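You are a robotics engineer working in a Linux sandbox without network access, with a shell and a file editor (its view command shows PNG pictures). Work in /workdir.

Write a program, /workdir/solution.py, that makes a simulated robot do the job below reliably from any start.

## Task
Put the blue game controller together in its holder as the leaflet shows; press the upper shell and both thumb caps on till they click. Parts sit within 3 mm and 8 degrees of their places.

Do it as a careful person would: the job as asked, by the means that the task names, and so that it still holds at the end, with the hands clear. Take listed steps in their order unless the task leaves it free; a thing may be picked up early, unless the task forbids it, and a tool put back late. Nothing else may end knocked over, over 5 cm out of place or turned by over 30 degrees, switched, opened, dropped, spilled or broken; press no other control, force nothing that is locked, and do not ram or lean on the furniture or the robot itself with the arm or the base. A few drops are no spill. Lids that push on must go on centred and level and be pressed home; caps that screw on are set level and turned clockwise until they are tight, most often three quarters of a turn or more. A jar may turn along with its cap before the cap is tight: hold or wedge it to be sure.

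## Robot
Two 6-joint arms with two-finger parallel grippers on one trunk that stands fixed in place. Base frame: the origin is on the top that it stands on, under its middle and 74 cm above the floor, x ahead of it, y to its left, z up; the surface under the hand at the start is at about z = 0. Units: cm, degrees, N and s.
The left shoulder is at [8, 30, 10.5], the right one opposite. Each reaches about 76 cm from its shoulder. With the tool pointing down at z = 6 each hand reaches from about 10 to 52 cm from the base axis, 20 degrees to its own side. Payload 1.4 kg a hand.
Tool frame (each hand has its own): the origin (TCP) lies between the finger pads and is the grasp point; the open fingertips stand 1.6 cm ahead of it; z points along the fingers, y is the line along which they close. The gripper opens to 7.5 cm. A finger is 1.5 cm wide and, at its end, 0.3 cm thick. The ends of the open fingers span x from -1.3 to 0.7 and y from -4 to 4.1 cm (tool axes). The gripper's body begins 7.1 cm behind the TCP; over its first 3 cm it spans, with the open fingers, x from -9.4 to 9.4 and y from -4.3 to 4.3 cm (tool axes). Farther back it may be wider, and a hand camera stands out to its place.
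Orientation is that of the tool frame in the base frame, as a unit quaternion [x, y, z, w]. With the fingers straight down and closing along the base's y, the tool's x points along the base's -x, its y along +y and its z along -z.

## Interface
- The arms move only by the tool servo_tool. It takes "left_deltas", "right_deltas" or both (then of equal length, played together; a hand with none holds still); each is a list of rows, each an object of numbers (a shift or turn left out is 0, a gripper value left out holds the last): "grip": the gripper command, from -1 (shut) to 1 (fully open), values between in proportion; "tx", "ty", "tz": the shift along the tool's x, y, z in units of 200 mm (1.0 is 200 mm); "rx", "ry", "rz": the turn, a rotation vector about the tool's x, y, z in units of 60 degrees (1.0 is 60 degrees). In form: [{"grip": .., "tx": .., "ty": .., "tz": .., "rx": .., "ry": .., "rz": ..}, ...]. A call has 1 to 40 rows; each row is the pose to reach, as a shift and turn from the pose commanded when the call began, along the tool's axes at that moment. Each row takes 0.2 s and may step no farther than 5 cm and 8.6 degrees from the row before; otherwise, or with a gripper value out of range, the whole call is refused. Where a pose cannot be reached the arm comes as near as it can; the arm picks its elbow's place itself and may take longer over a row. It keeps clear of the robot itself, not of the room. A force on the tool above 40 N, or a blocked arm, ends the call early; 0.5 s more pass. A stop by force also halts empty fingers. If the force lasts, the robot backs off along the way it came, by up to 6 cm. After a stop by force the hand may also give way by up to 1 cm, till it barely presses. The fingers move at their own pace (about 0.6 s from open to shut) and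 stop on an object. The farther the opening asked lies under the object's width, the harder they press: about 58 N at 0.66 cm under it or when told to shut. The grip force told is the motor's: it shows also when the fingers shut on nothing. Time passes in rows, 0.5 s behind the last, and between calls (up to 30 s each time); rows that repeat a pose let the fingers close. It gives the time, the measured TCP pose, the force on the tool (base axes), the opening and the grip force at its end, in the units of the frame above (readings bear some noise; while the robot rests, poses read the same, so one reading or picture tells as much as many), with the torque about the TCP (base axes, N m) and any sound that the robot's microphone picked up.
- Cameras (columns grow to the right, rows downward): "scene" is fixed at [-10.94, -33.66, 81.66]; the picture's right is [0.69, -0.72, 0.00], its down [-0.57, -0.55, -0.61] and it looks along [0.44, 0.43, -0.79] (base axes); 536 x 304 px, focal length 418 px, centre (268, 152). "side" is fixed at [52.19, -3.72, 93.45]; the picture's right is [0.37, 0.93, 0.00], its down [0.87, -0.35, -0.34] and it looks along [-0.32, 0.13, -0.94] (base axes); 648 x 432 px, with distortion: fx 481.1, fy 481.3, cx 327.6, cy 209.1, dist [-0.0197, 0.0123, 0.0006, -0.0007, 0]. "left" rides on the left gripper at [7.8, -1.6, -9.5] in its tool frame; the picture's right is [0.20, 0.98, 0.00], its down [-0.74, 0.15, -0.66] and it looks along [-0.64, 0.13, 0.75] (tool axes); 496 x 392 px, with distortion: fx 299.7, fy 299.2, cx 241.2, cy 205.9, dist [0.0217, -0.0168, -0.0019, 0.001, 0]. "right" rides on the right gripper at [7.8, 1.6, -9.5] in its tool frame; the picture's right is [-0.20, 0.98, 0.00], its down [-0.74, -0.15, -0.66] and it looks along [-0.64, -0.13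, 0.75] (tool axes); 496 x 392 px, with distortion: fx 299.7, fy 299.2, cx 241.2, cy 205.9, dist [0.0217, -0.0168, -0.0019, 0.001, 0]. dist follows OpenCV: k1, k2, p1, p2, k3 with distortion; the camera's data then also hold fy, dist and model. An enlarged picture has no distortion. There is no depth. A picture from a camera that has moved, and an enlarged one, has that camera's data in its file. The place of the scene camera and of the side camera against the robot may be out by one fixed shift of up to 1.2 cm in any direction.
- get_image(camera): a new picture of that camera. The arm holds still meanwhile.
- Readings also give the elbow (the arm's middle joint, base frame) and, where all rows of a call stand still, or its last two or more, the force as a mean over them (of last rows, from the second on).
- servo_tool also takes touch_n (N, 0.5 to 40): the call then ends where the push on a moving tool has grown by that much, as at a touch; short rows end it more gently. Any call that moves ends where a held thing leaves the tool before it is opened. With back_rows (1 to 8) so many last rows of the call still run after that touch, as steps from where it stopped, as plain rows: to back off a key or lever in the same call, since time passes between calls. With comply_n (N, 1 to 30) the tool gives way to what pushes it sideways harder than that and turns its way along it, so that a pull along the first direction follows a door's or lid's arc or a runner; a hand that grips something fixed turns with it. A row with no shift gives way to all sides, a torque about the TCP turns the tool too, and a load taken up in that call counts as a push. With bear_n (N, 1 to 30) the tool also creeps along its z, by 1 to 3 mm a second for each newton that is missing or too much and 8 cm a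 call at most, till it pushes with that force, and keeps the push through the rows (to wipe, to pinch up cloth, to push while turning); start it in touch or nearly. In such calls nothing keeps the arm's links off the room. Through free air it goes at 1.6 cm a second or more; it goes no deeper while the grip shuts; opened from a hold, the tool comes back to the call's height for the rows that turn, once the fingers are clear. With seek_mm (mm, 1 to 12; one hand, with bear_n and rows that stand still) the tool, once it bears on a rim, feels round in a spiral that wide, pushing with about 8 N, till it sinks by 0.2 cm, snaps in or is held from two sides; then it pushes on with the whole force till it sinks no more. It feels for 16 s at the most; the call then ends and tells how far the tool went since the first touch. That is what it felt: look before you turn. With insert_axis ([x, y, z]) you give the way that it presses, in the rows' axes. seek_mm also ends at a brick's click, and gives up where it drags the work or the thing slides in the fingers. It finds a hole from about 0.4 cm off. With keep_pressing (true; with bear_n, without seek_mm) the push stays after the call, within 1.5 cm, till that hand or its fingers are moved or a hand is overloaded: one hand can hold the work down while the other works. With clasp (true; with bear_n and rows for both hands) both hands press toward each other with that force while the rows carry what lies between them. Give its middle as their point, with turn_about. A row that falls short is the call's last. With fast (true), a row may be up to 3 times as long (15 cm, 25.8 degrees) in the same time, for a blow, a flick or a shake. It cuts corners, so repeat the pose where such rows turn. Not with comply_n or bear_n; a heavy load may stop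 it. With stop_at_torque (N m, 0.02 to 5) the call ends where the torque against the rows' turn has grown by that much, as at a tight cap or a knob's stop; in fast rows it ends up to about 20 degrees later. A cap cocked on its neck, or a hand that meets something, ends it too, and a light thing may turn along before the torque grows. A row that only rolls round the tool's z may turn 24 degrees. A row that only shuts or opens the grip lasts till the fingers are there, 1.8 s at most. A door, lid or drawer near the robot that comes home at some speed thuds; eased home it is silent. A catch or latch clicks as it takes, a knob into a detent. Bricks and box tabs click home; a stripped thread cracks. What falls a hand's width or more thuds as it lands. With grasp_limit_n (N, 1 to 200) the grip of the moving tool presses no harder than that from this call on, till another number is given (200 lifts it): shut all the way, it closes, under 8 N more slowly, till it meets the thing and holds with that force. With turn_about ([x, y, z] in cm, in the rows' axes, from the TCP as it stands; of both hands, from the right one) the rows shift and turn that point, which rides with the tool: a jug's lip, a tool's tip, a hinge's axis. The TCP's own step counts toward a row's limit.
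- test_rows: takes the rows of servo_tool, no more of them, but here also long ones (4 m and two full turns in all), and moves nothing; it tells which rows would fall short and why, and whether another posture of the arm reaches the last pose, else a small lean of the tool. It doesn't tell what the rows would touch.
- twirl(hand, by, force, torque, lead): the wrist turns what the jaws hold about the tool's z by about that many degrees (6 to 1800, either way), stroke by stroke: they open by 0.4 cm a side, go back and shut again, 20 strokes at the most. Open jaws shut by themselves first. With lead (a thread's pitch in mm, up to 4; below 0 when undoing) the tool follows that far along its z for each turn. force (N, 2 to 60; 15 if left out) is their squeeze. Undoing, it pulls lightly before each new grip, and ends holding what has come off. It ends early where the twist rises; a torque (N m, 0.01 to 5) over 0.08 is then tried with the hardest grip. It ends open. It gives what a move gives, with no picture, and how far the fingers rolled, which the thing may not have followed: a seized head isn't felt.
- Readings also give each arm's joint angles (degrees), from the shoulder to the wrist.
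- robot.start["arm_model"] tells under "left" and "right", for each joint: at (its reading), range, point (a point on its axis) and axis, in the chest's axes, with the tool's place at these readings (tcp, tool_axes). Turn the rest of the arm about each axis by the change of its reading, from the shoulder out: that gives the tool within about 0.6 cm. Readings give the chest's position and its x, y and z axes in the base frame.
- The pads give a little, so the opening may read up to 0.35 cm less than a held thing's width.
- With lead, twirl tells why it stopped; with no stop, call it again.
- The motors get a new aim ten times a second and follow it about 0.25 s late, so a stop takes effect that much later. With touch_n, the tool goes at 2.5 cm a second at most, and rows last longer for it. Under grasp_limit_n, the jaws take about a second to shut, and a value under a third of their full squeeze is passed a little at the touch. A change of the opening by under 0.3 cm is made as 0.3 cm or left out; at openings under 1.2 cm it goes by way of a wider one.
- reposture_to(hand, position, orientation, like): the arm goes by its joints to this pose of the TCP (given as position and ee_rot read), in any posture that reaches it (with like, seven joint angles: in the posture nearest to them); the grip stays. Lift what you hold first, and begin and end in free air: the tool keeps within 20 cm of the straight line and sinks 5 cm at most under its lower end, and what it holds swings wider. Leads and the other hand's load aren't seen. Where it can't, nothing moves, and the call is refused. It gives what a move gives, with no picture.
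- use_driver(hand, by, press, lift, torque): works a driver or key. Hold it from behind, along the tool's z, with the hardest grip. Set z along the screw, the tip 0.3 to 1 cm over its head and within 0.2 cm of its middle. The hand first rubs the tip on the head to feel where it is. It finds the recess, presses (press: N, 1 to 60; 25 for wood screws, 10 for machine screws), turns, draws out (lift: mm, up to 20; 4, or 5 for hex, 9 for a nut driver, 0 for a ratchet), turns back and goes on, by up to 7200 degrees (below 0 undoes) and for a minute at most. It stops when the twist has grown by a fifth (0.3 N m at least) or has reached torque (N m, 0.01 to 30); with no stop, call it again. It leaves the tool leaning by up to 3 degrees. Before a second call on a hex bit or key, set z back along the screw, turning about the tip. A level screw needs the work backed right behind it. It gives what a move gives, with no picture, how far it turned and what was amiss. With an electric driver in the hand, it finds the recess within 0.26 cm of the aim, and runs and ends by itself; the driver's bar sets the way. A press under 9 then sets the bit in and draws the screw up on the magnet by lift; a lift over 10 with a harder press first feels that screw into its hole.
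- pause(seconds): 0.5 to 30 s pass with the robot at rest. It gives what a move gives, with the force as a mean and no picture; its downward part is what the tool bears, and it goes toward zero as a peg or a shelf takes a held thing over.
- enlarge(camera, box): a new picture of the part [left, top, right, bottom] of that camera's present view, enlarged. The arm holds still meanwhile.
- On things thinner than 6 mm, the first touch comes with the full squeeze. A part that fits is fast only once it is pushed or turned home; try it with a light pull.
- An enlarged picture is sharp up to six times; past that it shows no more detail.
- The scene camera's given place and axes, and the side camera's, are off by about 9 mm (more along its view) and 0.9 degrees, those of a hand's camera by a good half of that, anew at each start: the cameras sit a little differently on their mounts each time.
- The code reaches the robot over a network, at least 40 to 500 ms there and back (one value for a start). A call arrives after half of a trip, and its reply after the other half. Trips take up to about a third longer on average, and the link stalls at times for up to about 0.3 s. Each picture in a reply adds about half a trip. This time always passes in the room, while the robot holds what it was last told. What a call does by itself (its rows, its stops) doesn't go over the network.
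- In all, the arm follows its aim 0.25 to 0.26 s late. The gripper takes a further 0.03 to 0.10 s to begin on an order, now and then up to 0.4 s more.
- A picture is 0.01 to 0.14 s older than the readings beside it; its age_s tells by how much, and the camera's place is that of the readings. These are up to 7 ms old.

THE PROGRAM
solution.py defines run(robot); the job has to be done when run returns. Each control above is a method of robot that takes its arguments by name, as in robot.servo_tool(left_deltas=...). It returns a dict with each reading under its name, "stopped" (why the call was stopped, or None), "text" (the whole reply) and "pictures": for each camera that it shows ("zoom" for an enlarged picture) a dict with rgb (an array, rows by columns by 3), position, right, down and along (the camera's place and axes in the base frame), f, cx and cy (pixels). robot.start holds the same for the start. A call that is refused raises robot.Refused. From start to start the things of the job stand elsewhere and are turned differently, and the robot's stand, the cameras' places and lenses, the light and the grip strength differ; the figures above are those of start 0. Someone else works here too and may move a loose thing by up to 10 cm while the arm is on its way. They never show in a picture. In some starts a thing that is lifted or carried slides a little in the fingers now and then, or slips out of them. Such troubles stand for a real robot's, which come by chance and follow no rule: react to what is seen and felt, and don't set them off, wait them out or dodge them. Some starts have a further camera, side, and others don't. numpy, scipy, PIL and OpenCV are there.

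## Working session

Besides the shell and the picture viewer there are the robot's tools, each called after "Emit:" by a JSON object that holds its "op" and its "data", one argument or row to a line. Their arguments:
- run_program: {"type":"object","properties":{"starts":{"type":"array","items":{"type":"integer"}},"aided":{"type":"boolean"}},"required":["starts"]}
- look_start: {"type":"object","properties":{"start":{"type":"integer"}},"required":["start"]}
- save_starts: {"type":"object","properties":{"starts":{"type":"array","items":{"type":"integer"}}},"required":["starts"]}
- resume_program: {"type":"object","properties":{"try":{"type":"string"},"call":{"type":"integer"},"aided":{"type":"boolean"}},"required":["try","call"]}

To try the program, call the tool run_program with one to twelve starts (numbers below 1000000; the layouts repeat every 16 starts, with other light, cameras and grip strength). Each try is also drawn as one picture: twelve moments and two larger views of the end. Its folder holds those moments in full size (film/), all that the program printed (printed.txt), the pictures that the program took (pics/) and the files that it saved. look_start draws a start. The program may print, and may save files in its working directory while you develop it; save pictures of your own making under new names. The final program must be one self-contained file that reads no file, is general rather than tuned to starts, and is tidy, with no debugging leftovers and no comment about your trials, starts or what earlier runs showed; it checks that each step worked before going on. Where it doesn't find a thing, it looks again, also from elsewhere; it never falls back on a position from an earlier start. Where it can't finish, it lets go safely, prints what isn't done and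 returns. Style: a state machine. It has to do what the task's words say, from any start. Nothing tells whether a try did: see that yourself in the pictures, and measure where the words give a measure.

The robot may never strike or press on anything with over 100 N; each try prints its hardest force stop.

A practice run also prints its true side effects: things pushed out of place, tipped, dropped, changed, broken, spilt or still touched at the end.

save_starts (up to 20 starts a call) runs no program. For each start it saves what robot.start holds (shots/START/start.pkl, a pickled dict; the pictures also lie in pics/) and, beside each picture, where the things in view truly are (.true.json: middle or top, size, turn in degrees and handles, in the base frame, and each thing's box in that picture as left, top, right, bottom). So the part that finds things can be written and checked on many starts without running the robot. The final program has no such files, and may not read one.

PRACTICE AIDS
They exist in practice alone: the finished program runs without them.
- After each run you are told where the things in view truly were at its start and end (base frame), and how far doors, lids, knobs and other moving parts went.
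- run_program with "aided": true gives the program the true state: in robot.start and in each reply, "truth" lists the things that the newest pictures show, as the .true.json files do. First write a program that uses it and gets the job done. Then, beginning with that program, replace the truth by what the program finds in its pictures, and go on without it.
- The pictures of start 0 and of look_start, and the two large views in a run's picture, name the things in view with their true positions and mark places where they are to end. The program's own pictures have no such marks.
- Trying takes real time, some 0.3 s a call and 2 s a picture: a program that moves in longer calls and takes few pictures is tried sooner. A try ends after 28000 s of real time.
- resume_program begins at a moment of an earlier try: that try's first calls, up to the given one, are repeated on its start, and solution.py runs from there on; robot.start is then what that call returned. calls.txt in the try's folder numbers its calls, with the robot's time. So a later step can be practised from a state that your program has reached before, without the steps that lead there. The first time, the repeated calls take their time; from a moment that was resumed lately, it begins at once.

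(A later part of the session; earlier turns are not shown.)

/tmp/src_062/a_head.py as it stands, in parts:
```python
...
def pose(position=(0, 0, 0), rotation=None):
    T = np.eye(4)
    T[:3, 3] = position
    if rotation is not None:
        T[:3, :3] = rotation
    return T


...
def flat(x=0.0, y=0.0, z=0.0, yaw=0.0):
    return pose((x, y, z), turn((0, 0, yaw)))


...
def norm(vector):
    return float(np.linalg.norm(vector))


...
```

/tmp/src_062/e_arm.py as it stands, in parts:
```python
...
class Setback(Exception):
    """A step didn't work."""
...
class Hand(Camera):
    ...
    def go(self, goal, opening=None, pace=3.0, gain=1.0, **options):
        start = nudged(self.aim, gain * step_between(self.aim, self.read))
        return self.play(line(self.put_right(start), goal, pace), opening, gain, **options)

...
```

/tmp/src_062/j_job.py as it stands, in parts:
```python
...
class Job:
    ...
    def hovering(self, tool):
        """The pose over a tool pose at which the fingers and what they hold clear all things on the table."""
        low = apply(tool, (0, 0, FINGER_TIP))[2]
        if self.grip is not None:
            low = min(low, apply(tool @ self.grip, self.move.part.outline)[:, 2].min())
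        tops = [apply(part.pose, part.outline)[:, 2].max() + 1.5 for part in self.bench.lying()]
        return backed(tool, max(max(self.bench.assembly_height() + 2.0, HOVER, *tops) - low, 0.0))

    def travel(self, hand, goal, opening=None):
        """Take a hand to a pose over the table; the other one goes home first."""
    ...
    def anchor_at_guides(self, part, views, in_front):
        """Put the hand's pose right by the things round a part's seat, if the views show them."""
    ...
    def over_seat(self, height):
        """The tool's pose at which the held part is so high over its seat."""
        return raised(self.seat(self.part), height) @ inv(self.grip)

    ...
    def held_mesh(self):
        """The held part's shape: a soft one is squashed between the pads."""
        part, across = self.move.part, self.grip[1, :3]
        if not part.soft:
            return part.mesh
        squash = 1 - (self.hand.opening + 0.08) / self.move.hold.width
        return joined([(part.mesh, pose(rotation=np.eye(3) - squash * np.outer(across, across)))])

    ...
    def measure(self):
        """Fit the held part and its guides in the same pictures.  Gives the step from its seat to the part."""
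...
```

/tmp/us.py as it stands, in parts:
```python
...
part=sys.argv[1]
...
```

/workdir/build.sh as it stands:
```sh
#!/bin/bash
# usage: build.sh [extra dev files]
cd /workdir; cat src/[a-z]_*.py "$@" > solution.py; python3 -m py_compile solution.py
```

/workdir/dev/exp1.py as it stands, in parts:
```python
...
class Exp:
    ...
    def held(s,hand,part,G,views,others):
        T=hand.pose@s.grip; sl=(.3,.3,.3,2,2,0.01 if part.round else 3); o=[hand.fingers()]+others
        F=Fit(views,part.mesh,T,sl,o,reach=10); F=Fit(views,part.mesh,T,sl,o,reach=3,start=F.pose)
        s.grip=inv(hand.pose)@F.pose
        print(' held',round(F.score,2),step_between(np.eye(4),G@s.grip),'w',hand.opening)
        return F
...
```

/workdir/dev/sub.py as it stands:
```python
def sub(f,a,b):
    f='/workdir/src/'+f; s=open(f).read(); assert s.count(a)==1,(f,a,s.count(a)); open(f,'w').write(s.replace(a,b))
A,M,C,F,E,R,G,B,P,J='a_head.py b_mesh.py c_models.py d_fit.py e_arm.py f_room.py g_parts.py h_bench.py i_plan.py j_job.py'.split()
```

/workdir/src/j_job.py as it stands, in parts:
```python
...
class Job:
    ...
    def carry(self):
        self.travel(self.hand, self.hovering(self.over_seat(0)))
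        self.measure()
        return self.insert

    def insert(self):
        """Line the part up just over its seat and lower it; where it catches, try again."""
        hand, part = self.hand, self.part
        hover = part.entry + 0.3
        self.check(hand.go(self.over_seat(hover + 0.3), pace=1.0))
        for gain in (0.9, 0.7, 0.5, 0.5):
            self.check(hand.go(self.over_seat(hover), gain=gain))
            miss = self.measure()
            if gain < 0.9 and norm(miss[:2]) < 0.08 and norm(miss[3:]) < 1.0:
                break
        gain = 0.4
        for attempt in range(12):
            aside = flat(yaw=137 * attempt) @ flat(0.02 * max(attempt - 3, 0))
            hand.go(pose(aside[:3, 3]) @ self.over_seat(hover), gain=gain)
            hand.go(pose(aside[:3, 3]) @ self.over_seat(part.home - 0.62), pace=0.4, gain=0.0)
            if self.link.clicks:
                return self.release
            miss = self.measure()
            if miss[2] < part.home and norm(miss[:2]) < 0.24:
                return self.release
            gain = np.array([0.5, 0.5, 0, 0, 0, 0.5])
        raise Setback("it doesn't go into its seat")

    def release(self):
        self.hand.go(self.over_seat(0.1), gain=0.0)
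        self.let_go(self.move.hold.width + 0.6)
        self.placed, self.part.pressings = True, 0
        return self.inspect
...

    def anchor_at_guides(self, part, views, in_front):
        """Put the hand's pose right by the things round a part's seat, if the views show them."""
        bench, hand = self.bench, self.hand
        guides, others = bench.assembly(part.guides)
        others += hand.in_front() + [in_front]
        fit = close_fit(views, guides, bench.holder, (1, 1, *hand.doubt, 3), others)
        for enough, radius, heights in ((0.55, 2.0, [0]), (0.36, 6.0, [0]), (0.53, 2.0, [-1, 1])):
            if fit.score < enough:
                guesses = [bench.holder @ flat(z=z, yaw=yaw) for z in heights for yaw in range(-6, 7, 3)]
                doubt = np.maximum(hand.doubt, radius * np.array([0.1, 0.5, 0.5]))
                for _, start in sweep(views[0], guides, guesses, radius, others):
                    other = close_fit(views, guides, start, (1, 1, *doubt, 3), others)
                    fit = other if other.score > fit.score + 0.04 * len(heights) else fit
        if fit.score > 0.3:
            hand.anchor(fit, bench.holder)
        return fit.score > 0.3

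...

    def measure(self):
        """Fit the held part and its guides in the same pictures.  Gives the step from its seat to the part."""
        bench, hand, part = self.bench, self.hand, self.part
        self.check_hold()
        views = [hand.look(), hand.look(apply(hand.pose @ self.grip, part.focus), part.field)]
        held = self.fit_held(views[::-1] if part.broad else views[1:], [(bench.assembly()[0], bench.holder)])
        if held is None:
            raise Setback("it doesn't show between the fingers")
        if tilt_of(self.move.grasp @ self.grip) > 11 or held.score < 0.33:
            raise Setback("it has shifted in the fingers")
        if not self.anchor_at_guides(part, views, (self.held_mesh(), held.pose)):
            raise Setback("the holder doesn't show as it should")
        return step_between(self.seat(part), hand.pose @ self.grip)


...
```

```bash
cd /workdir && cat src/g_parts.py && cat dev/tail.py
```

```text
# ---------------------------------------------------------------- the parts and how they are held

class Hold:
    """A way to hold a part: the tool's yaw against it, the width between the pads, the height of
    the fingertips above its underside and the middle of the pinch.  For a part that has tipped
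    over these refer to a `frame` other than its own."""

    def __init__(self, yaw, width, tip, middle=(0.0, 0.0), frame=np.eye(4)):
        self.yaw, self.width, self.tip, self.middle, self.frame = yaw, width, tip, middle, frame
        self.pinch = apply(frame, (*middle, tip + 0.4))

    def tool(self, lean=0.0, cant=0.0):
        """The tool's pose in the part's frame.  A lean points the fingers away from the hand
        camera, a cant tips them sideways."""
        tool = DOWN @ pose(rotation=turn((0, -lean, 0)))
        corners = apply(tool, [(0.7, 0, FINGER_TIP), (-0.44, 0, FINGER_TIP)])
        ahead = corners[:, 0].mean() + 0.1 - 0.011 * lean
        return (self.frame @ flat(*self.middle, self.tip, self.yaw) @ pose(rotation=turn((cant, 0, 0)))
                @ pose((-ahead, 0, -corners[:, 2].min())) @ tool)

    def squared(self, T):
        """What the pads make of a part's pose in the tool's frame when they shut on it."""
        across = (T @ self.tool())[:3, 1]
        pinch = apply(T, self.pinch)
        return pose(pinch * (1, 0, 1), turn(np.degrees(np.cross(across, (0, 1, 0))))) @ pose(-pinch) @ T


class Part:
    """A part of the controller.

    It looks the same after a turn by `period`, and `tilts` are the angles at which it may lie
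    after a fall.  From above it shows as a patch of `tint` whose area lies within `areas`.
    `seat` is its place in the holder's frame, `entry` the height above that at which it may first
    touch, `home` the height under which it is in, and `guides` names what it is lined up with.
    `holds` serve to seat it, `spare_holds` only to move it about the table, and each list of
    `presses` to press it at one point till it clicks.  `pose` is where it lies, if known.
    """

    def __init__(self, name, mesh, period, tilts, tint, areas, seat, entry, guides, holds, spare_holds=(),
                 home=0.18, presses=(), soft=False, close_up=None):
        self.name, self.mesh, self.period, self.tint, self.areas = name, mesh, period, tint, areas
        self.seat, self.entry, self.home, self.guides = seat, entry, home, guides
        self.holds, self.spare_holds, self.presses = holds, list(spare_holds), presses
        self.size = np.ptp(mesh.points, axis=0)
        self.middle = (mesh.points.min(0) + mesh.points.max(0)) / 2
        self.outline = np.vstack([mesh.points[mesh.lines].mean(1), mesh.points])
        self.round, self.broad, self.soft = period < 90, self.size[0] * self.size[1] > 12, soft
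        self.depth_doubt = (0.7 if soft else 0.45) / self.size[0]
        self.focus, self.field = close_up or (self.middle, min(norm(self.size) + 2, 13))
        self.upright = self.tilted([0])
        self.tipped = self.tilted(tilts, (0, 45) if period == 90 else (0,))
        self.propped = self.tilted((32, 58, 122, 148) if tilts else (), range(0, period, 45), 15)
        self.pose, self.fallen, self.shifted = None, False, False
        self.failed_grasps, self.false_places = [], []
        self.setbacks = self.moves = self.approaches = self.pressings = 0

    def resting(self, rotation):
        """The pose at which the part, so turned, lies on the table with its middle over the origin."""
        T = pose(rotation=rotation) @ pose(-self.middle)
        return raised(T, -apply(T, self.mesh.points)[:, 2].min())

    def tilted(self, tilts, spins=(0,), step=10):
        """Resting poses at some tilts, facing every way.  `spins` are turns about the part's own axis."""
        level = [(yaw, 0) for yaw in ([0] if self.round else np.arange(0, self.period, 7.5))]
        askew = list(itertools.product(range(0, 360, step), spins))
        return [self.resting(turn((0, 0, yaw)) @ turn((tilt, 0, 0)) @ turn((0, 0, spin)))
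                for tilt in tilts for yaw, spin in (askew if tilt % 180 else level)]

    def turned(self, T):
        """All the poses at which the part looks as it does at T."""
        return [T @ flat(yaw=yaw) for yaw in np.arange(0, 360, self.period)]

    def resembles(self, other):
        return other.tint == self.tint and norm(other.size - self.size) < 0.1

    def tipped_holds(self, T, endwise=False):
        """Holds on the part as it lies tipped at T.  They pinch it where it is widest along an axis about
        which it can be turned upright, or `endwise` by its top and its underside."""
        middle, points, holds = apply(T, self.middle), apply(T, self.outline), []
        if endwise:
            yaws = np.degrees(np.arctan2(T[1, 2], T[0, 2])) + np.array([90, 270]) if abs(tilt_of(T) - 90) < 15 else []
        elif tilt_of(T) < 155:
            yaws = np.degrees(np.arctan2(T[1, 2], T[0, 2])) + np.array([0, 180])
        else:
            yaws = np.degrees(np.arctan2(T[1, 0], T[0, 0])) + np.arange(0, 360, 30 if self.round else 90)
        for yaw in yaws:
            frame = flat(*middle[:2], points[:, 2].min(), yaw)
            local = apply(inv(frame), points)
            width = np.ptp(local[:, 1])
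            widest = local[np.abs(local[:, 1]) > width / 2 - 0.12]
            x, _, z = (widest.min(0) + widest.max(0)) / 2
            if width < FULL_OPENING - 1:
                holds.append(Hold(0, width, max(z - 0.5, 0.2), (x, 0), inv(T) @ frame))
        return holds

    def misgiving(self, tool):
        """The extra cost of a tool pose that is like some at which the part couldn't be taken."""
        return sum(12 * np.exp(-norm(T[:3, 3] - tool[:3, 3]) ** 2 / 8 - (angle_between(T, tool) / 25) ** 2)
                   for T in self.failed_grasps)

    def shown_by(self, fit):
        """Whether a fit is good enough.  It has to be better if it is the first to show the part so
        tipped, or if the part was sought there in vain."""
        middle = apply(fit.pose, self.middle)
        misses = sum(norm(middle[:2] - place[:2]) < 2.5 for place in self.false_places)
        known = (self.pose is not None and norm((apply(self.pose, self.middle) - middle)[:2]) < 1.5
                 and self.pose[:3, 2] @ fit.pose[:3, 2] > 0.93)
        enough = min(0.44 + (not known) * (0.1 * (tilt_of(fit.pose) > 30) + 0.06 * misses), 0.62)
        return fit.count > 25 and fit.likeness > enough


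def shell_with(parts):
    """The lower shell and some parts in it, as one part's mesh."""
    placed = [(LOWER_SHELL, np.eye(4))] + [(part.mesh, part.seat) for part in parts]
    return joined([(mesh, raised(T, -PLATE_TOP)) for mesh, T in placed])


def controller_parts():
    """The parts in the order of the leaflet."""
    def all_round(width, tip):
        return [Hold(yaw, width, tip) for yaw in (90, 60, 120, 30, 150)]

    def motor(name, mesh, x):
        return Part(name, mesh, 15, (90, 180), "warm", (0.7, 16), flat(x, -2.36, FLOOR), 0.62, shell,
                    all_round(1.98, 1.1))

    def cap(name, x):
        return Part(name, cap_shape, 15, (40, 68, 90, 180), "dark", (1.2, 16), board @ flat(x, 0.04, 1.29), 0.8,
                    ("board", "upper shell"), all_round(2.0, 0.75), home=0.4, presses=[all_round(0, 1.7)], soft=True)

    shell, board, cap_shape = ("lower shell",), flat(0, 1.83, POST_TOP), cap_mesh()
    parts = [
        motor("red motor", motor_mesh((150, 45, 35), 0.84), -5.92),
        motor("yellow motor", motor_mesh((160, 130, 20), 0.595), 5.92),
        Part("battery", battery_mesh(), 180, (90, 180), "light", (4, 36), flat(0, 1.8, FLOOR), 0.35, shell,
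             [Hold(90, 4.8, 0.55), Hold(0, 3.02, 0.55), Hold(180, 3.02, 0.55)], home=0.25),
        Part("board", board_mesh(), 360, (), "green", (8, 90), board, 0.6, shell,
             [Hold(yaw, 2.4, 0.2, (0, -0.8)) for yaw in (90, 270)],
             [Hold(yaw, 1.58, 0.4, (x, 0)) for yaw in range(0, 360, 90) for x in (5, -5)]
             + [Hold(yaw, 0.42, 1.4, (x, 0)) for yaw in range(15, 360, 30) for x in (5, -5)]),
        Part("key row", key_row_mesh(), 180, (90,), "warm", (1.5, 18), board @ flat(0, 1.448, 0.255), 0.33, ("board",),
             [Hold(90, 4.39, 0.9), Hold(0, 0.84, 0.75), Hold(180, 0.84, 0.75)],
             [Hold(0, 0.84, 0.7, (x, 0)) for x in (1.15, -1.15)]),
        Part("cross key", cross_key_mesh(), 90, (98, 180), "light", (1.5, 16), board @ flat(0, -0.8, 0.255), 0.33,
             ("board",), [Hold(90, 2.2, 0.85)], [Hold(45, 2.12, 0.7)]),
        Part("upper shell", upper_shell_mesh(), 360, (), "blue", (35, 190), flat(0, 0, RIM), 0.6, None,
             [Hold(yaw, 5.59, 0.7, (0, 1.83)) for yaw in (0, 180)],
             [Hold(yaw + 9 * side, 3.85, 0.7, (5.9 * side, -2.2)) for yaw in (90, 270) for side in (1, -1)],
             home=0.25, close_up=((0, 2.0, 1.6), 6.0),
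             presses=[[Hold(yaw, 5.4, 1.95, (0, y)) for yaw in (90, 270)] for y in (0.6, 1.6, -0.2)]),
        cap("left thumb cap", -5.0),
        cap("right thumb cap", 5.0),
    ]
    return [Part("lower shell", shell_with(parts), 360, (), "blue", (35, 190), flat(z=PLATE_TOP), 0.85, ("plate",),
                 [Hold(0, 5.59, 0.3, (-2.1, 1.83)), Hold(180, 5.59, 0.3, (2.1, 1.83))], home=0.25)] + parts




# ======== dev tail: logging, checkpoints
import pickle, time, os, glob, sys
np.set_printoptions(precision=2,suppress=True,linewidth=200)
NAMES={'lower shell':'lower controller shell','red motor':'red rumble motor','yellow motor':'yellow rumble motor','battery':'battery pack','board':'controller board','key row':'orange key row','cross key':'cross key','upper shell':'upper controller shell','left thumb cap':'thumb cap','right thumb cap':'thumb cap'}
class D: fmax=0; clock=0; n=0; calls=0; t0=time.time(); job=None; state=''; fits=[]; log=open('log.txt','w'); truth={}; stop=None; cpu=0
def L(*a): print(f'[{D.calls} {time.time()-D.t0:.0f}s]',*a,file=D.log,flush=True)
_print=print
def print(*a,**k):
    if 'file' not in k: L('PRINT',*a)
    _print(*a,**k)
def vpack(v): return dict(jpg=cv2.imencode('.png',np.clip(v.rgb,0,255).astype('u1'))[1],f=v.f,centre=v.centre,pose=v.pose.copy())
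def shot(tag,views,placed):
    ims=[]
    for v in views:
        im=np.clip(255*(np.maximum(v.rgb,0)/255)**0.8,0,255).astype('u1')[...,::-1].copy()
        for k,(mesh,T) in enumerate(placed[:1]):
            e=Edges(v,mesh,T,list(placed[1:]),spacing=4)
            if len(e):
                e.search(3); g,b=e.match(T,1.2)
                for p,bb in zip(e.pixels,b): im[int(round(p[1])),int(round(p[0]))]=(0,255,0) if bb>0.4 else (0,0,255)
        ims.append(cv2.resize(im,(496,392)))
    D.n+=1; os.makedirs('f',exist_ok=True); name='f/%03d_%s'%(D.n,tag.replace(' ','_')); cv2.imwrite(name+'.jpg',np.hstack(ims)); return name
def mname(mesh):
    for p in D.job.bench.parts:
        if p.mesh is mesh: return p.name
    return 'assembly'
_close_fit=close_fit
def close_fit(views,mesh,guess,slack,others=(),*a,**k):
    f=_close_fit(views,mesh,guess,slack,others,*a,**k); f.args=(views,mesh,guess,slack,others)
    if sys._getframe(1).f_code.co_name not in ('<genexpr>','<listcomp>','locate','best_fit'): note(f,sys._getframe(1).f_code.co_name)
    return f
def note(f,who,extra=''):
    views,mesh,guess,slack,others=f.args
    name=shot(f'{who}_{mname(mesh)}_{f.score:.2f}',views,[(mesh,f.pose),*others])
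    pickle.dump(dict(views=[vpack(v) for v in views],mesh=vars(mesh),guess=guess,slack=slack,others=[(vars(m),T) for m,T in others],pose=f.pose),open(name+'.pkl','wb'))
    L(f'   #{D.n} {who} {mname(mesh)} score {f.score:.2f} n {f.count} at',f.pose[:3,3],f'yaw {yaw_of(f.pose):.1f} tilt {tilt_of(f.pose):.1f} moved',step_between(guess,f.pose),extra)
_locate=Bench.locate
def locate(s,*a,**k):
    f=_locate(s,*a,**k); note(f,'locate',a[0].name); return f
Bench.locate=locate
_leaf=Bench.find_leaflet
def leaf(s,hand):
    _leaf(s,hand); L('  leaflet',None if s.leaflet is None else step_between(np.eye(4),inv(s.holder)@s.leaflet))
Bench.find_leaflet=leaf
_choose=Job.choose_move
def choose(s,part):
    _choose(s,part); m=s.move; t=m.source@m.grasp
    L('  move',m.hand.name,m.part.name,f'cost {m.cost:.1f}',(m.hold.yaw,round(m.hold.width,2),np.round(m.hold.middle,1).tolist()),'open %.1f'%m.opening,'tool yaw %.0f tilt %.0f'%(yaw_of(t@inv(DOWN)),180-tilt_of(t)),'from',m.source[:3,3],'tilt %.0f'%tilt_of(m.source),'spot',None if m.spot is None else (m.spot[:2,3],round(yaw_of(m.spot)),round(tilt_of(m.spot))),'' if m.pull is None else m.pull,'AT' if m.at_hand() else '')
Job.choose_move=choose
_measure=Job.measure
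def measure(s,*a,**k):
    m=_measure(s,*a,**k); L('  miss',m,'F',s.hand.force,'grip',step_between(np.eye(4),s.move.grasp@s.grip),'err',s.hand.error); return m
Job.measure=measure
_reck=reckoned
def reckoned(seen,eye,expected,*a):
    T=_reck(seen,eye,expected,*a)
    if sys._getframe(1).f_code.co_name!='fit_held': L('  reckoned off',seen+T[:3,3]-expected,'shift',T[:3,3])
    return T
def post(s):
    b=s.bench; ims=[]
    for c in b.cameras+[s.hand]: ims.append(cv2.resize(c.look().rgb[...,::-1].astype('u1'),(600,392)))
    for c in b.cameras+[s.hand]: ims.append(cv2.resize(c.look(s.hand.pose[:3,3]-(0,0,2),16).rgb[...,::-1].astype('u1'),(600,392)))
    k=len(ims)//2; cv2.imwrite('post.jpg',np.vstack([np.hstack(ims[:k]),np.hstack(ims[k:])]))
    if s.part and NAMES[s.part.name] in D.truth: t=D.truth[NAMES[s.part.name]]; L('  truth',t['name'],t['centre'],t['yaw'],t['tilt'],t['foot_top_z'],'hand',s.hand.pose[:3,3],s.hand.opening)
    return True
_top=TopView.__init__
def top(s,view,shown):
    _top(s,view,shown); im=np.clip(view.sample(view.project(CELLS)[0]),0,255).astype('u1')[...,::-1]*shown[...,None]; c=np.zeros_like(im); c[shown&s.bare]=(60,90,60)
    for t,col in dict(warm=(0,140,255),blue=(255,80,0),green=(0,255,0),light=(255,255,255),dark=(255,0,255)).items(): c[shown&s.tints[t]]=col
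    D.n+=1; os.makedirs('f',exist_ok=True); cv2.imwrite('f/%03d_top.png'%D.n,np.hstack([im[::-1,::-1],c[::-1,::-1]])); pickle.dump(dict(view=vpack(view),shown=shown),open('f/%03d_top.pkl'%D.n,'wb'))
TopView.__init__=top
class Spy:
    def __init__(s,r): s.r=r; s.start=r.start; s.Refused=r.Refused
    def __getattr__(s,n):
        def call(**k):
            t=time.time(); out=getattr(s.r,n)(**k); D.calls+=1; D.cpu+=time.time()-t
            for t in sorted(out.get('truth',[]) or [],key=lambda t:t['centre'][2]): D.truth[t['name']]=t
            D.fmax=max(D.fmax,out.get('left_ft_force',[0,0,0])[2]); D.clock=out.get('clock',0)
            if out.get('stopped'): L('  STOP',out['stopped'])
            x=[p for p in out['text'].split('\n') if not p.startswith(('clock','left_','right_','chest','left joints','right joints','stops so far'))]
            x=[p for p in x if p.strip() and not p.startswith('(')] if n=='servo_tool' else [p for p in x if 'sound' in p or 'click' in p]
            if x: L('  SAYS',x)
            return out
        return call
def save(job,name):
    b=job.bench; m=job.move; H=lambda h:dict(error=h.error,doubt=h.doubt,mount=h.mount,home=h.home,aim=h.aim,calibrated=h.calibrated)
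    d=dict(state=name,calls=D.calls,holder=b.holder,built=set(b.built),free=b.free,taken=b.taken,poses=[p.pose for p in b.parts],parts=[{k:getattr(p,k) for k in ('fallen','shifted','failed_grasps','false_places','setbacks','moves','approaches','pressings')} for p in b.parts],clicks=job.link.clicks,
           left=H(b.left),right=H(b.right),hand=job.hand.name,part=job.part and job.part.name,start=D.start,cams={c.name:c.lens.pose for c in b.cameras},
           job={k:v for k,v in vars(job).items() if k not in ('bench','hand','part','move','find_holder','link','cover','looks')},leaflet=b.leaflet,cover=job.cover and job.cover.name,
           move=m and dict(part=m.part.name,hand=m.hand.name,hold=vars(m.hold),rest={k:v for k,v in vars(m).items() if k not in ('part','hand','hold')}))
    os.makedirs('ck',exist_ok=True); pickle.dump({k:v for k,v in d.items() if k!='start'},open('ck/%04d.pkl'%D.calls,'wb'))
def restore(job,d,reply):
    b=job.bench; P={p.name:p for p in b.parts}
    b.leaflet=d.get('leaflet')
    if d['holder'] is not None: b.put_holder(d['holder'])
    b.built=set(d['built'])-{'plate'}; b.shell.mesh=shell_with(b.contents())
    b.free,b.taken=(np.pad(g,((CELLS.shape[0]-g.shape[0],0),(0,0))) for g in (d['free'],d['taken']))
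    for p,T in zip(b.parts[::-1],d['poses'][::-1]): p.pose=T
    for p,x in zip(b.parts[::-1],d.get('parts',[])[::-1]): vars(p).update(x)
    for c in b.cameras: c.lens.pose=d['cams'][c.name]
    for n in ('left','right'):
        h=getattr(b,n)
        if reply is not None: h.note(reply); h.aim=h.read
        vars(h).update(d[n])
    job.cover=P.get(d.get('cover'))
    if b.holder is not None: b.put_holder(b.holder)
    job.hand=getattr(b,d['hand']); job.part=P.get(d['part']); vars(job).update(d['job'])
    if d['move']:
        m=d['move']; job.move=Move.__new__(Move); vars(job.move).update(m['rest']); job.move.part=P[m['part']]; job.move.hand=getattr(b,m['hand'])
        job.move.hold=Hold(*[m['hold'][k] for k in ('yaw','width','tip','middle','frame') if k in m['hold']])
    D.calls=d['calls']; job.link.clicks=d.get('clicks',0)
def wrap_state(name):
    f=getattr(Job,name)
    def g(s):
        L('==',name,s.part.name if s.part else '',f'(t {D.clock:.0f})'); save(s,name)
        if D.stop and D.stop(s,name): return None
        D.fmax=0
        try: r=f(s)
        finally:
            if name=='press': L('  bore',D.fmax)
        if name=='survey':
            for p in s.bench.parts: L('  found',p.name,None if p.pose is None else (p.pose[:3,3],round(yaw_of(p.pose))))
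        if name in ('inspect','approach') and NAMES[s.part.name] in D.truth: t=D.truth[NAMES[s.part.name]]; L('  truth',t['centre'],t['yaw'],t['tilt'],t['foot_top_z'])
        return r
    g.__name__=name; setattr(Job,name,g)
for _n,_f in list(vars(Job).items()):
    if callable(_f) and getattr(_f,'__code__',None) and _f.__code__.co_argcount==1 and _n in STATES if 'STATES' in globals() else _n in ('find_holder','take_bearings','survey','next_part','search','plan','approach','grasp','set_aside','carry','insert','press','release','inspect','recover','give_up','finish','review','come_down','rake'): wrap_state(_n)
RESUME=None
def run(robot):
    spy=Spy(robot); D.start=None
    if robot.start['clock']>0:
        global RESUME
        if isinstance(RESUME,list): RESUME=min(RESUME,key=lambda r:abs(float(open(r[0]+'/calls.txt').readlines()[r[1]-1].split()[1])-robot.start['clock']))
        reply=robot.start; spy.start=pickle.load(open(RESUME[0]+'/start.pkl','rb')); pickle.dump(spy.start,open('start.pkl','wb'))
        D.job=job=Job(spy); d=pickle.load(open(RESUME[0]+'/ck/%04d.pkl'%RESUME[1],'rb')); restore(job,d,reply)
        first=getattr(job,RESUME[2] if len(RESUME)>2 else d['state']); job.find_holder=lambda:first
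    else:
        pickle.dump(dict(robot.start),open('start.pkl','wb')); D.job=job=Job(spy)
    job.run(); L('END')
```

```bash
cd /workdir && cat src/e_arm.py
```

```text
# ---------------------------------------------------------------- arms and hands

DOWN = pose(rotation=np.diag([-1.0, 1.0, -1.0]))
FINGER_TIP, FULL_OPENING = 1.8, 7.5
LINK_RADII = (4.6, 4.6, 5.0, 7.8, 7.8, 5.5, 4.6, 4.6, 4.6, 4.6)  # from the upper arm by the elbow to the wrist
JOINT_STIFFNESS = np.array([140, 140, 140, 18, 20, 18])  # N cm for each degree
RAIL = np.array(list(itertools.product(np.linspace(-9.4, 0.7, 6), (-4.3, -2, 0, 2, 4.3), (-7.1, -10))))
WRIST_MOTOR = np.array(list(itertools.product((0, 3, 5.9), (-3, 0, 3), (-3, 3))))
FINGER_EDGE = np.array([(x, min(0.2 + 0.27 * depth, 2.4) if depth < 6 else 2.4, FINGER_TIP - depth)
                        for depth in (0, 0.6, 1.3, 2.1, 3.1, 4.3, 6.4, 8.7)
                        for x in np.linspace(0.7, -0.44 - depth, 4)])


def raised(T, by):
    return pose((0, 0, by)) @ T


def backed(tool, rise):
    """A tool pose drawn back along the fingers until it has risen by so much."""
    return tool @ pose((0, 0, rise / tool[2, 2]))


def line(start, goal, pace):
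    """Poses on the straight way to a goal, `pace` cm apart at most."""
    step = step_between(start, goal)
    count = int(max(norm(step[:3]) / pace, norm(step[3:]) / 8.0)) + 1
    return [nudged(start, step * k / count) for k in range(1, count + 1)]


class Arm:
    """Kinematics of one arm, and balls that enclose it."""

    def __init__(self, start, side):
        model = start["arm_model"][side]
        chest = pose(start["chest position"], np.array(start["chest axes"]).T)
        self.moving = [k for k, (low, high) in enumerate(model["range"]) if high > low]
        self.at, self.range, points, axes = (np.array(model[key], float)[self.moving]
                                             for key in ("at", "range", "point", "axis"))
        self.points = apply(chest, points)
        self.axes = axes @ chest[:3, :3].T / np.linalg.norm(axes, axis=1)[:, None]
        self.tool = chest @ pose(model["tcp"], Rotation.from_matrix(np.array(model["tool_axes"]).T).as_matrix())
        self.base = self.points[0, :2]
        camera = View(start["pictures"][side]).pose
        self.camera = inv(reading_of(start, side)) @ camera

    def chain(self, joints):
        """The tool's pose, and a point on each joint's axis with that axis."""
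        R, shift, points, axes = np.eye(3), np.zeros(3), [], []
        for angle, point, axis in zip(joints - self.at, self.points, self.axes):
            points.append(R @ point + shift)
            axes.append(R @ axis)
            R = R @ turn(axis * angle)
            shift = points[-1] - R @ point
        return pose(shift, R) @ self.tool, np.array(points), np.array(axes)

    def bearing(self, T):
        """Direction in which the wrist stands out from the base when the tool is at T."""
        wrist = apply(T, apply(inv(self.tool), self.points[-1]))[:2] - self.base
        return np.degrees(np.arctan2(wrist[1], wrist[0]))

    def distance(self, T):
        return norm(T[:2, 3] - self.base)

    def solve(self, T, margin=3.0):
        """Joint angles that put the tool at T, or None."""
        if not 8 < self.distance(T) < 68:
            return None
        joints = self.at.copy()
        swing = wrap(self.bearing(T) - self.bearing(self.tool))
        joints[0] += swing * self.axes[0, 2]
        joints[-1] = wrap(joints[-1] + (yaw_of(T @ inv(self.tool)) - swing) * self.axes[-1, 2])
        if abs(joints[-1]) > self.range[-1, 1] + 30:
            return None
        weights = np.array([1, 1, 1, 0.35, 0.35, 0.35])
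        for _ in range(14):
            joints = np.clip(joints, self.range[:, 0] + margin, self.range[:, 1] - margin)
            tool, points, axes = self.chain(joints)
            miss = weights * np.r_[T[:3, 3] - tool[:3, 3],
                                   np.degrees(cv2.Rodrigues(T[:3, :3] @ tool[:3, :3].T)[0].ravel())]
            if norm(miss) < 0.05:
                return joints
            J = weights[:, None] * np.vstack([np.radians(np.cross(axes, tool[:3, 3] - points)).T, axes.T])
            step = np.linalg.solve(J.T @ J + 2e-4 * np.eye(6), J.T @ miss)
            joints = joints + step * min(1.0, 30 / np.abs(step).max())
        return None

    def lead(self, joints, force):
        """The step by which the aim has to lie beyond the tool for the soft joints to push with just this force."""
        tool, points, axes = self.chain(joints)
        torques = np.cross(axes, tool[:3, 3] - points) @ force
        return step_between(tool, self.chain(joints + torques / JOINT_STIFFNESS)[0])

    def balls(self, joints, opening, tool=None):
        """Rows of x, y, z and radius that outline the arm and its hand."""
        model, points, axes = self.chain(joints)
        links = np.vstack([np.linspace(points[1], points[2], 6)[2:], np.linspace(points[2], points[3], 6)])
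        wrist = pose(points[4], np.c_[axes[4], np.cross(axes[5], axes[4]), axes[5]])
        fingers = FINGER_EDGE + (0, opening / 2, 0)
        hand = np.vstack([self.camera[:3, 3] - 1.1 * self.camera[:3, 2], RAIL, fingers, fingers * (1, -1, 1)])
        centres = np.vstack([links, apply(model if tool is None else tool, hand), apply(wrist, WRIST_MOTOR)])
        return np.c_[centres, np.r_[LINK_RADII, 2.0, np.zeros(len(centres) - len(LINK_RADII) - 1)]]


def reading_of(reply, side):
    return pose(reply[side + "_position"], Rotation.from_quat(reply[side + "_ee_rot"]).as_matrix())


class Setback(Exception):
    """A step didn't work."""


class Link:
    """Calls the robot's controls, and counts the clicks that their replies tell of."""

    def __init__(self, robot):
        self.robot, self.start, self.clicks = robot, robot.start, 0

    def __call__(self, control, **arguments):
        try:
            reply = getattr(self.robot, control)(**arguments)
        except self.robot.Refused as refusal:
            raise Setback(f"refused: {refusal}") from refusal
        self.clicks += sum(line.startswith("heard") and ("snap" in line or "click" in line)
                           for line in reply["text"].splitlines())
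        return reply


class Camera:
    def __init__(self, link, name):
        self.link, self.name = link, name
        self.lens = View(link.start["pictures"][name])
        self.doubt = np.array([0.7, 1.0, 1.0])

    def look(self, at=None, size=None):
        """The whole view, or `size` cm around a point enlarged."""
        if at is None:
            return View(self.link("get_image", camera=self.name)["pictures"][self.name], self.lens.pose)
        reply = self.link("enlarge", camera=self.name, box=self.lens.box(at, size))
        return View(reply["pictures"]["zoom"], self.lens.pose)

    def in_front(self):
        """Placed meshes that belong to the camera's own carrier."""
        return []

    def anchor(self, seen, truth):
        """Put the camera's pose right by a thing that a fit has placed at `seen`."""
        self.lens.pose = truth @ inv(seen.pose) @ self.lens.pose

    def from_afar(self):
        return contextlib.nullcontext()


class Hand(Camera):
    """One hand with its camera.

    The readings are some millimetres and degrees off.  `error` is the step that puts them right,
    as far as the pictures have told, in axes that swing with the arm; `doubt` is how unsure the
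    height and the two tilts still are.  `pose` is the reading put right.
    """

    def __init__(self, link, name):
        super().__init__(link, name)
        self.arm = Arm(link.start, name)
        self.mount, self.calibrated = self.arm.camera, False
        self.error, self.doubt = np.zeros(6), np.array([0.5, 3.0, 3.0])
        self.joints = self.home_joints = np.array(link.start[name + "_joint angles"], float)[self.arm.moving]
        self.note(link.start)
        self.home = self.aim = self.read

    def note(self, reply):
        joints = np.array(reply[self.name + "_joint angles"], float)[self.arm.moving]
        grown = np.hypot(self.doubt, norm(joints - self.joints) * np.array([0.006, 0.02, 0.02]))
        self.doubt = np.maximum(self.doubt, np.minimum(grown, (0.4, 1.2, 1.2)))
        self.reply, self.joints = reply, joints
        self.read = reading_of(reply, self.name)
        self.opening = float(reply[self.name + "_width"])
        self.force = np.array(reply[self.name + "_ft_force"], float)

    def swing(self, T):
        return np.kron(np.eye(2), turn((0, 0, self.arm.bearing(T))))

    def put_right(self, reading):
        return nudged(reading, self.swing(reading) @ self.error)

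    @property
    def pose(self):
        return self.put_right(self.read)

    def reading_for(self, T):
        rough = nudged(T, -self.swing(T) @ self.error)
        return nudged(T, -self.swing(rough) @ self.error)

    def anchor(self, seen, truth):
        self.error = self.swing(self.read).T @ step_between(self.read, truth @ inv(seen.pose) @ self.pose)
        self.doubt = np.minimum(self.doubt, np.maximum(3 * seen.doubt[2:5], (0.08, 0.3, 0.3)))

    @contextlib.contextmanager
    def from_afar(self):
        """What a far thing tells of the hand's place holds for this one view only."""
        offset = self.error[:3].copy()
        yield
        self.error[:3] = offset

    def shift(self, by):
        """Take the hand to be so far from where it was thought to be."""
        self.error[:3] += self.swing(self.read)[:3, :3].T @ by

    # ------------------------------------------------ moving

    def play(self, poses, opening=None, gain=1.0, **options):
        """Run through poses, one a row, and give the reason for a stop.

        The soft joints lag behind `aim`, the reading that they were last sent to.  `gain` is the
        share of that lag which is made up for: none where the hand touches something.
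        """
        self.aim = nudged(self.aim, gain * step_between(self.aim, self.read))
        readings = [self.reading_for(T) for T in poses]
        readings = line(self.aim, readings[0], 4.5) + readings[1:]
        for first in range(0, len(readings), 40):
            batch = readings[first:first + 40]
            self.note(self.link("servo_tool", **self.rows(batch, opening), **options))
            self.aim = self.read if self.reply["stopped"] else batch[-1]
            if self.reply["stopped"]:
                return self.reply["stopped"]
        return None

    def rows(self, readings, opening=None):
        grip = {} if opening is None else {"grip": float(np.clip(2 * opening / FULL_OPENING - 1, -1, 1))}
        moves = [inv(self.aim) @ T for T in readings]
        values = [np.r_[move[:3, 3] / 20, turn_vector(move) / 60].tolist() for move in moves]
        return {self.name + "_deltas": [dict(zip(("tx", "ty", "tz", "rx", "ry", "rz"), row), **grip) for row in values]}

    def reaches(self, goal):
        """Ask the robot whether the hand gets to a pose nearby, with a little to spare."""
        rows = self.rows([self.reading_for(T) for T in (goal, raised(goal, -0.5))])
        return "fall short" not in self.link("test_rows", **rows)["text"]

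    def go(self, goal, opening=None, pace=3.0, gain=1.0, **options):
        start = nudged(self.aim, gain * step_between(self.aim, self.read))
        return self.play(line(self.put_right(start), goal, pace), opening, gain, **options)

    def settle(self, goal, within=0.1, pace=3.0):
        """Go to a pose, and make up for the joints' friction in further small moves."""
        stopped = self.go(goal, pace=pace, gain=0.7)
        for _ in range(3):
            miss = step_between(self.pose, goal)
            if stopped or norm(miss[:3]) + norm(miss[3:]) / 15 < within or self.force[2] > 7:
                break
            stopped = self.go(goal, gain=0.6)
        return stopped

    def set_fingers(self, opening, **options):
        self.play([self.put_right(self.aim)], opening, 0.0, **options)

    # ------------------------------------------------ looking

    def look(self, at=None, size=None):
        self.lens.pose = self.pose @ self.mount
        return super().look(at, size)

    def in_front(self):
        return [(finger_mesh(self.opening), self.pose)]

    def calibrate(self):
        """Find out from the fingers in the picture how the camera sits on its mount."""
        mesh, tool = self.in_front()[0]
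        views = [self.look(), self.look(apply(tool, (-1, 0, -1)), self.opening + 3)]
        fits = []
        for x, y in itertools.product((-1.0, 0.0, 1.0), (-0.6, 0.6)):
            guesses = [pose(views[0].pose[:3, :3] @ (y, x, depth)) @ tool for depth in np.arange(-2.0, 2.1, 0.4)]
            fits += [Fit(views[:1], mesh, T, (0.5, 0.5, 0.5, 0.4, 0.4, 0.4), reach=7)
                     for _, T in sweep(views[0], mesh, guesses, 1.0, keep=2)]
        rough = max(fits, key=lambda fit: fit.score).pose
        fit = Fit(views, mesh, pose(rough[:3, 3], tool[:3, :3]), (0.5, 0.5, 0.5, 0.1, 0.1, 0.1), reach=5, start=rough)
        if fit.score > 0.46:
            self.mount, self.calibrated = inv(fit.pose) @ views[0].pose, True
```

```bash
cd /workdir && cat > /tmp/fix1.py <<'EOF'
exec(open('/workdir/dev/sub.py').read())
sub(J,'''        self.travel(self.hand, self.hovering(self.over_seat(0)))
        self.measure()
        return self.insert''','''        self.travel(self.hand, self.hovering(self.over_seat(0)))
        self.measure(afresh=True)
        return self.insert''')
sub(J,'''    def anchor_at_guides(self, part, views, in_front):
        """Put the hand's pose right by the things round a part's seat, if the views show them."""''','''    def anchor_at_guides(self, part, views, in_front, afresh=False):
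        """Put the hand's pose right by the things round a part's seat, if the views show them.
        They are sought all round if they don't fit well where expected, or if asked to look `afresh`."""''')
sub(J,'''in ((0.55, 2.0, [0]), (0.36, 6.0, [0]), (0.53, 2.0, [-1, 1])):''','''in ((1.0 if afresh else 0.55, 2.0, [0]), (0.36, 6.0, [0]), (0.53, 2.0, [-1, 1])):''')
sub(J,'''    def measure(self):''','''    def measure(self, afresh=False):''')
sub(J,'''(self.held_mesh(), held.pose)):''','''(self.held_mesh(), held.pose), afresh):''')
sub(J,'''        gain = 0.4
        for attempt in range(12):
            aside = flat(yaw=137 * attempt) @ flat(0.02 * max(attempt - 3, 0))
            hand.go(pose(aside[:3, 3]) @ self.over_seat(hover), gain=gain)
            hand.go(pose(aside[:3, 3]) @ self.over_seat(part.home - 0.62), pace=0.4, gain=0.0)
            if self.link.clicks:
                return self.release
            miss = self.measure()
            if miss[2] < part.home and norm(miss[:2]) < 0.24:
                return self.release
            gain = np.array([0.5, 0.5, 0, 0, 0, 0.5])
        raise Setback("it doesn't go into its seat")
''','''        for attempt in range(12):
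            aside = pose((flat(yaw=137 * attempt) @ flat(0.02 * max(attempt - 3, 0)))[:3, 3])
            hand.go(aside @ self.over_seat(hover), gain=np.array([0.5, 0.5, 0, 0, 0, 0.5]) if attempt else 0.4)
            if part.lipped:
                hand.go(aside @ self.over_seat(part.entry), pace=0.4, gain=0.0)
                miss = self.measure()
                if norm(miss[:2]) + norm(miss[3:]) / 20 > 0.12 + 0.01 * attempt:
                    continue
            hand.go(aside @ self.over_seat(part.home - 0.62), pace=0.4, gain=0.0)
            if self.link.clicks:
                return self.release
            miss = self.measure()
            if miss[2] < part.home and norm(miss[:2]) < 0.24:
                return self.release
        raise Setback("it doesn't go into its seat")
''')
sub(J,'''        """Line the part up just over its seat and lower it; where it catches, try again."""''','''        """Line the part up just over its seat and lower it; where it catches, try again.  A lip that
        comes down off centre would jolt what is built in, so that is checked once more on the way."""''')
sub(G,'''home=0.18, presses=(), soft=False, close_up=None):''','''home=0.18, presses=(), soft=False, lipped=False, close_up=None):''')
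sub(G,'''        self.seat, self.entry, self.home, self.guides = seat, entry, home, guides
''','''        self.seat, self.entry, self.home, self.guides, self.lipped = seat, entry, home, guides, lipped
''')
sub(G,'''home=0.25, close_up=((0, 2.0, 1.6), 6.0),''','''home=0.25, lipped=True, close_up=((0, 2.0, 1.6), 6.0),''')
EOF
python3 /tmp/fix1.py && ./build.sh && awk 'length>120' solution.py; grep -n "carry upper" runs/063_start*/log.txt; cat /tmp/us.py; python3 /tmp/us.py "upper shell" 063,056,052 | cut -c1-260 | head -60
```

```text
runs/063_start154/log.txt:281:[348 379s] == carry upper shell (t 368)
runs/063_start156/log.txt:333:[459 509s] == carry upper shell (t 522)
runs/063_start159/log.txt:371:[476 501s] == carry upper shell (t 474)
import glob,re,sys
part=sys.argv[1]
for f in sorted(glob.glob('/workdir/runs/0[456]*_start*/log.txt')):
    run=f.split('/')[-2]
    if run[:3] not in sys.argv[2].split(','): continue
    on=False; out=[]; sc=[]
    for l in open(f):
        if '== ' in l:
            on=(f'== carry {part}' in l or f'== insert {part}' in l)
            if f'== carry {part}' in l and out: out.append('||')
        elif on:
            m=re.search(r'anchor_at_guides \w+ score ([\d.]+)',l)
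            if m: sc.append(float(m.group(1)))
            m=re.search(r'miss \[([^\]]*)\]',l)
            if m:
                v=[float(x) for x in m.group(1).split()]
                out.append(f"({v[0]:.1f},{v[1]:.1f},{v[2]:.1f}|{v[3]:.0f},{v[4]:.0f},{v[5]:.0f}|{max(sc):.2f})"); sc=[]
    print(run[:3],run[9:],' '.join(out[:5]).replace('-0.0','0').replace('0.0','0'),len(out))
052 112 (0.3,-0.1,4.8|-0,1,-1|0.75) (-0.1,0.1,1.0|-0,-0,1|0.64) (-0.1,0.1,0.8|0,0,0|0.65) (0,0.1,0.8|0,0,0|0.66) (0,0,0.1|0,0,-0|0.66) 5
052 113 (0.1,-0.2,4.6|-2,-1,0|0.67) (0,0.3,0.8|1,0,-0|0.58) (0.1,0.1,0.8|0,0,-0|0.56) (0,0.1,0.7|0,1,0|0.62) (0,0.1,0.8|0,0,0|0.61) 6
052 114 (0.3,0,4.4|-0,1,-0|0.74) (0,0,0.9|0,-0,0|0.67) (0.1,0,0.9|-0,-0,0|0.70) (0,0,0.2|0,-1,-0|0.63) 4
052 115 (0,0.3,4.7|-1,1,-0|0.70) (-0.2,0,0.9|0,-0,0|0.65) (-0.1,0,0.8|0,0,0|0.68) (0,0.2,0.9|0,0,0|0.68) (0,0.1,0.9|0,0,0|0.66) 6
052 116 (0.1,0.2,4.2|-1,0,-0|0.67) (-0.1,0,0.9|0,0,-0|0.69) (-0.1,0,0.7|0,0,-0|0.68) (-0.1,0,0.7|0,0,-0|0.70) (-0.1,0,0.8|0,0,-0|0.68) 6
052 117 (0.2,-0.3,4.4|-1,1,-1|0.74) (0,0,1.0|-0,-0,1|0.61) (-0.1,0.1,0.8|0,0,0|0.66) (-0.1,0,0.1|-0,-2,-0|0.62) 4
052 119 (0.4,-0.6,4.6|-1,-1,-0|0.77) (-0.1,0,1.0|0,-1,-0|0.63) (0,0,0.7|1,-0,-0|0.65) (0,0.1,0.2|0,-0,-0|0.66) (0,0,0.2|0,-0,0|0.72) 5
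052 122 (0.2,-0.1,4.7|-0,0,-1|0.69) (-0.1,0,0.8|0,-1,-0|0.60) (-0.1,-0.1,0.9|0,0,0|0.63) (0,0,0.9|0,0,0|0.60) (0.1,0,0.1|-0,0,0|0.62) 5
052 124 (0.6,-1.1,4.7|-1,1,-0|0.68) (-0.1,0.1,1.0|1,-1,0|0.61) (0,-0.1,1.0|0,-0,-0|0.62) (0,0,0.1|-0,-1,0|0.65) 4
052 125 (0.1,-0.2,4.6|-1,0,-0|0.73) (0,0.2,1.0|-0,0,1|0.62) (0,-0.1,0.9|-0,0,-0|0.66) (0,-0.1,0.1|0,0,-0|0.58) 4
052 126 (-0.3,0.1,4.8|2,-0,-0|0.67) (0,0.1,0.9|0,1,-0|0.65) (0,0.1,0.7|0,1,0|0.67) (0,0.1,0.7|-0,0,-0|0.67) (0,0.1,0.7|-0,0,0|0.67) 6
052 127 (-0.3,0,4.8|0,0,0|0.71) (-0.1,-0.2,0.4|-1,-1,-0|0.72) (-0.1,-0.1,0.8|-0,0,-0|0.73) (-0.1,-0.1,0.9|-0,1,-0|0.71) (0,0,0.8|0,0,0|0.70) 6
056 128 (0.1,-0.1,4.3|-1,-0,-0|0.74) (0.2,0.2,0.8|0,0,0|0.68) (0,0,0.8|0,0,-0|0.69) (0,0,0.1|-0,0,0|0.69) 4
056 129 (0.2,-0.1,4.7|-2,1,-0|0.73) (-0.1,0.1,1.0|1,0,1|0.67) (-0.1,-0.1,0.8|1,0,0|0.64) (0,0,0.8|0,-0,0|0.64) (-0.1,0,0.2|-0,-2,0|0.62) 5
056 130 (0,-0.1,4.7|-1,-1,-0|0.74) (0.1,0,0.8|-0,0,0|0.72) (0,0.1,0.8|0,0,0|0.69) (0,0.1,0.7|0,0,0|0.73) (-0.1,0.1,0.8|0,1,0|0.73) 6
056 131 (-0.2,0.4,4.8|-1,0,-0|0.73) (0,0,0.8|0,1,0|0.68) (0,0,0.7|0,0,-0|0.65) (0,0,0.1|0,-0,-0|0.65) 4
056 132 (0.2,0.2,4.3|-2,1,-0|0.70) (-0.1,0.3,0.9|1,0,0|0.63) (0,0.1,0.8|1,0,0|0.65) (0,0.1,0.1|0,-0,0|0.69) 4
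056 133 (0.2,0,4.4|-2,-1,0|0.73) (0,0.1,0.9|-0,0,-0|0.68) (0,0,0.8|-0,-0,-0|0.68) (0,0,0.1|0,-0,0|0.66) 4
056 134 (-0.3,0.2,4.8|-0,0,0|0.77) (0,0,0.9|0,0,0|0.67) (0,0.1,0.7|0,0,-0|0.67) (0,0,0.7|0,0,-0|0.68) (0.1,0,0.1|-0,-0,-0|0.70) 5
056 135 (0.1,-0.5,4.6|0,-0,0|0.71) (0,0,0.9|-0,-1,-0|0.63) (0,0,0.9|-0,-0,-0|0.63) (0,0,0.1|-0,-0,0|0.61) 4
056 136 (-0.1,-0.4,4.7|0,0,-0|0.76) (-0.1,0.2,0.8|-0,-0,0|0.68) (0.1,0.1,0.9|0,0,0|0.70) (0.1,0.1,0.9|-0,0,0|0.70) (0.1,0.1,0.8|0,0,0|0.72) 6
056 137 (0.1,-0.4,4.6|0,2,-1|0.72) (-0.1,0.1,1.0|-1,-0,1|0.67) (0,0.1,1.1|-0,-0,1|0.66) (0,0,0.9|-0,-0,0|0.67) (0.1,-0.1,0.1|-0,0,0|0.58) 5
056 138 (0.6,-0.2,4.6|0,2,-1|0.72) (-0.1,0.2,1.0|-0,-1,0|0.64) (0,0.1,1.1|-0,-1,0|0.64) (0,0,0.2|-0,-0,-0|0.66) 4
056 139 (-0.1,-0.1,4.5|-1,0,0|0.66) (-0.1,-0.1,1.0|0,0,0|0.71) (0,0,0.8|0,0,0|0.69) (0,-0.1,0.2|0,-2,-0|0.69) 4
063 154 (0.1,-0.5,4.2|1,1,-0|0.70) (-0.1,0.1,0.9|0,0,0|0.63) (-0.1,0.1,0.9|0,-0,0|0.61) (0,0.1,0.9|0,0,0|0.62) (-0.1,0,0.1|0,-1,0|0.64) 5
063 156 (0.5,-1.3,4.7|-0,1,-1|0.74) (-0.1,0.2,0.8|0,-0,1|0.62) (0,0.1,0.9|-0,-0,0|0.66) (0.1,0.1,1.1|-0,-0,-0|0.67) (0.1,0,1.0|0,-0,-0|0.69) 6
063 159 (-0.3,-0.6,5.1|1,-1,-0|0.70) (0,0.1,0.9|-1,0,-1|0.66) (0,0.2,0.8|-0,0,-0|0.66) (0,0.2,0.9|0,0,1|0.64) (0,0.1,0.8|0,-0,0|0.67) 6
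```

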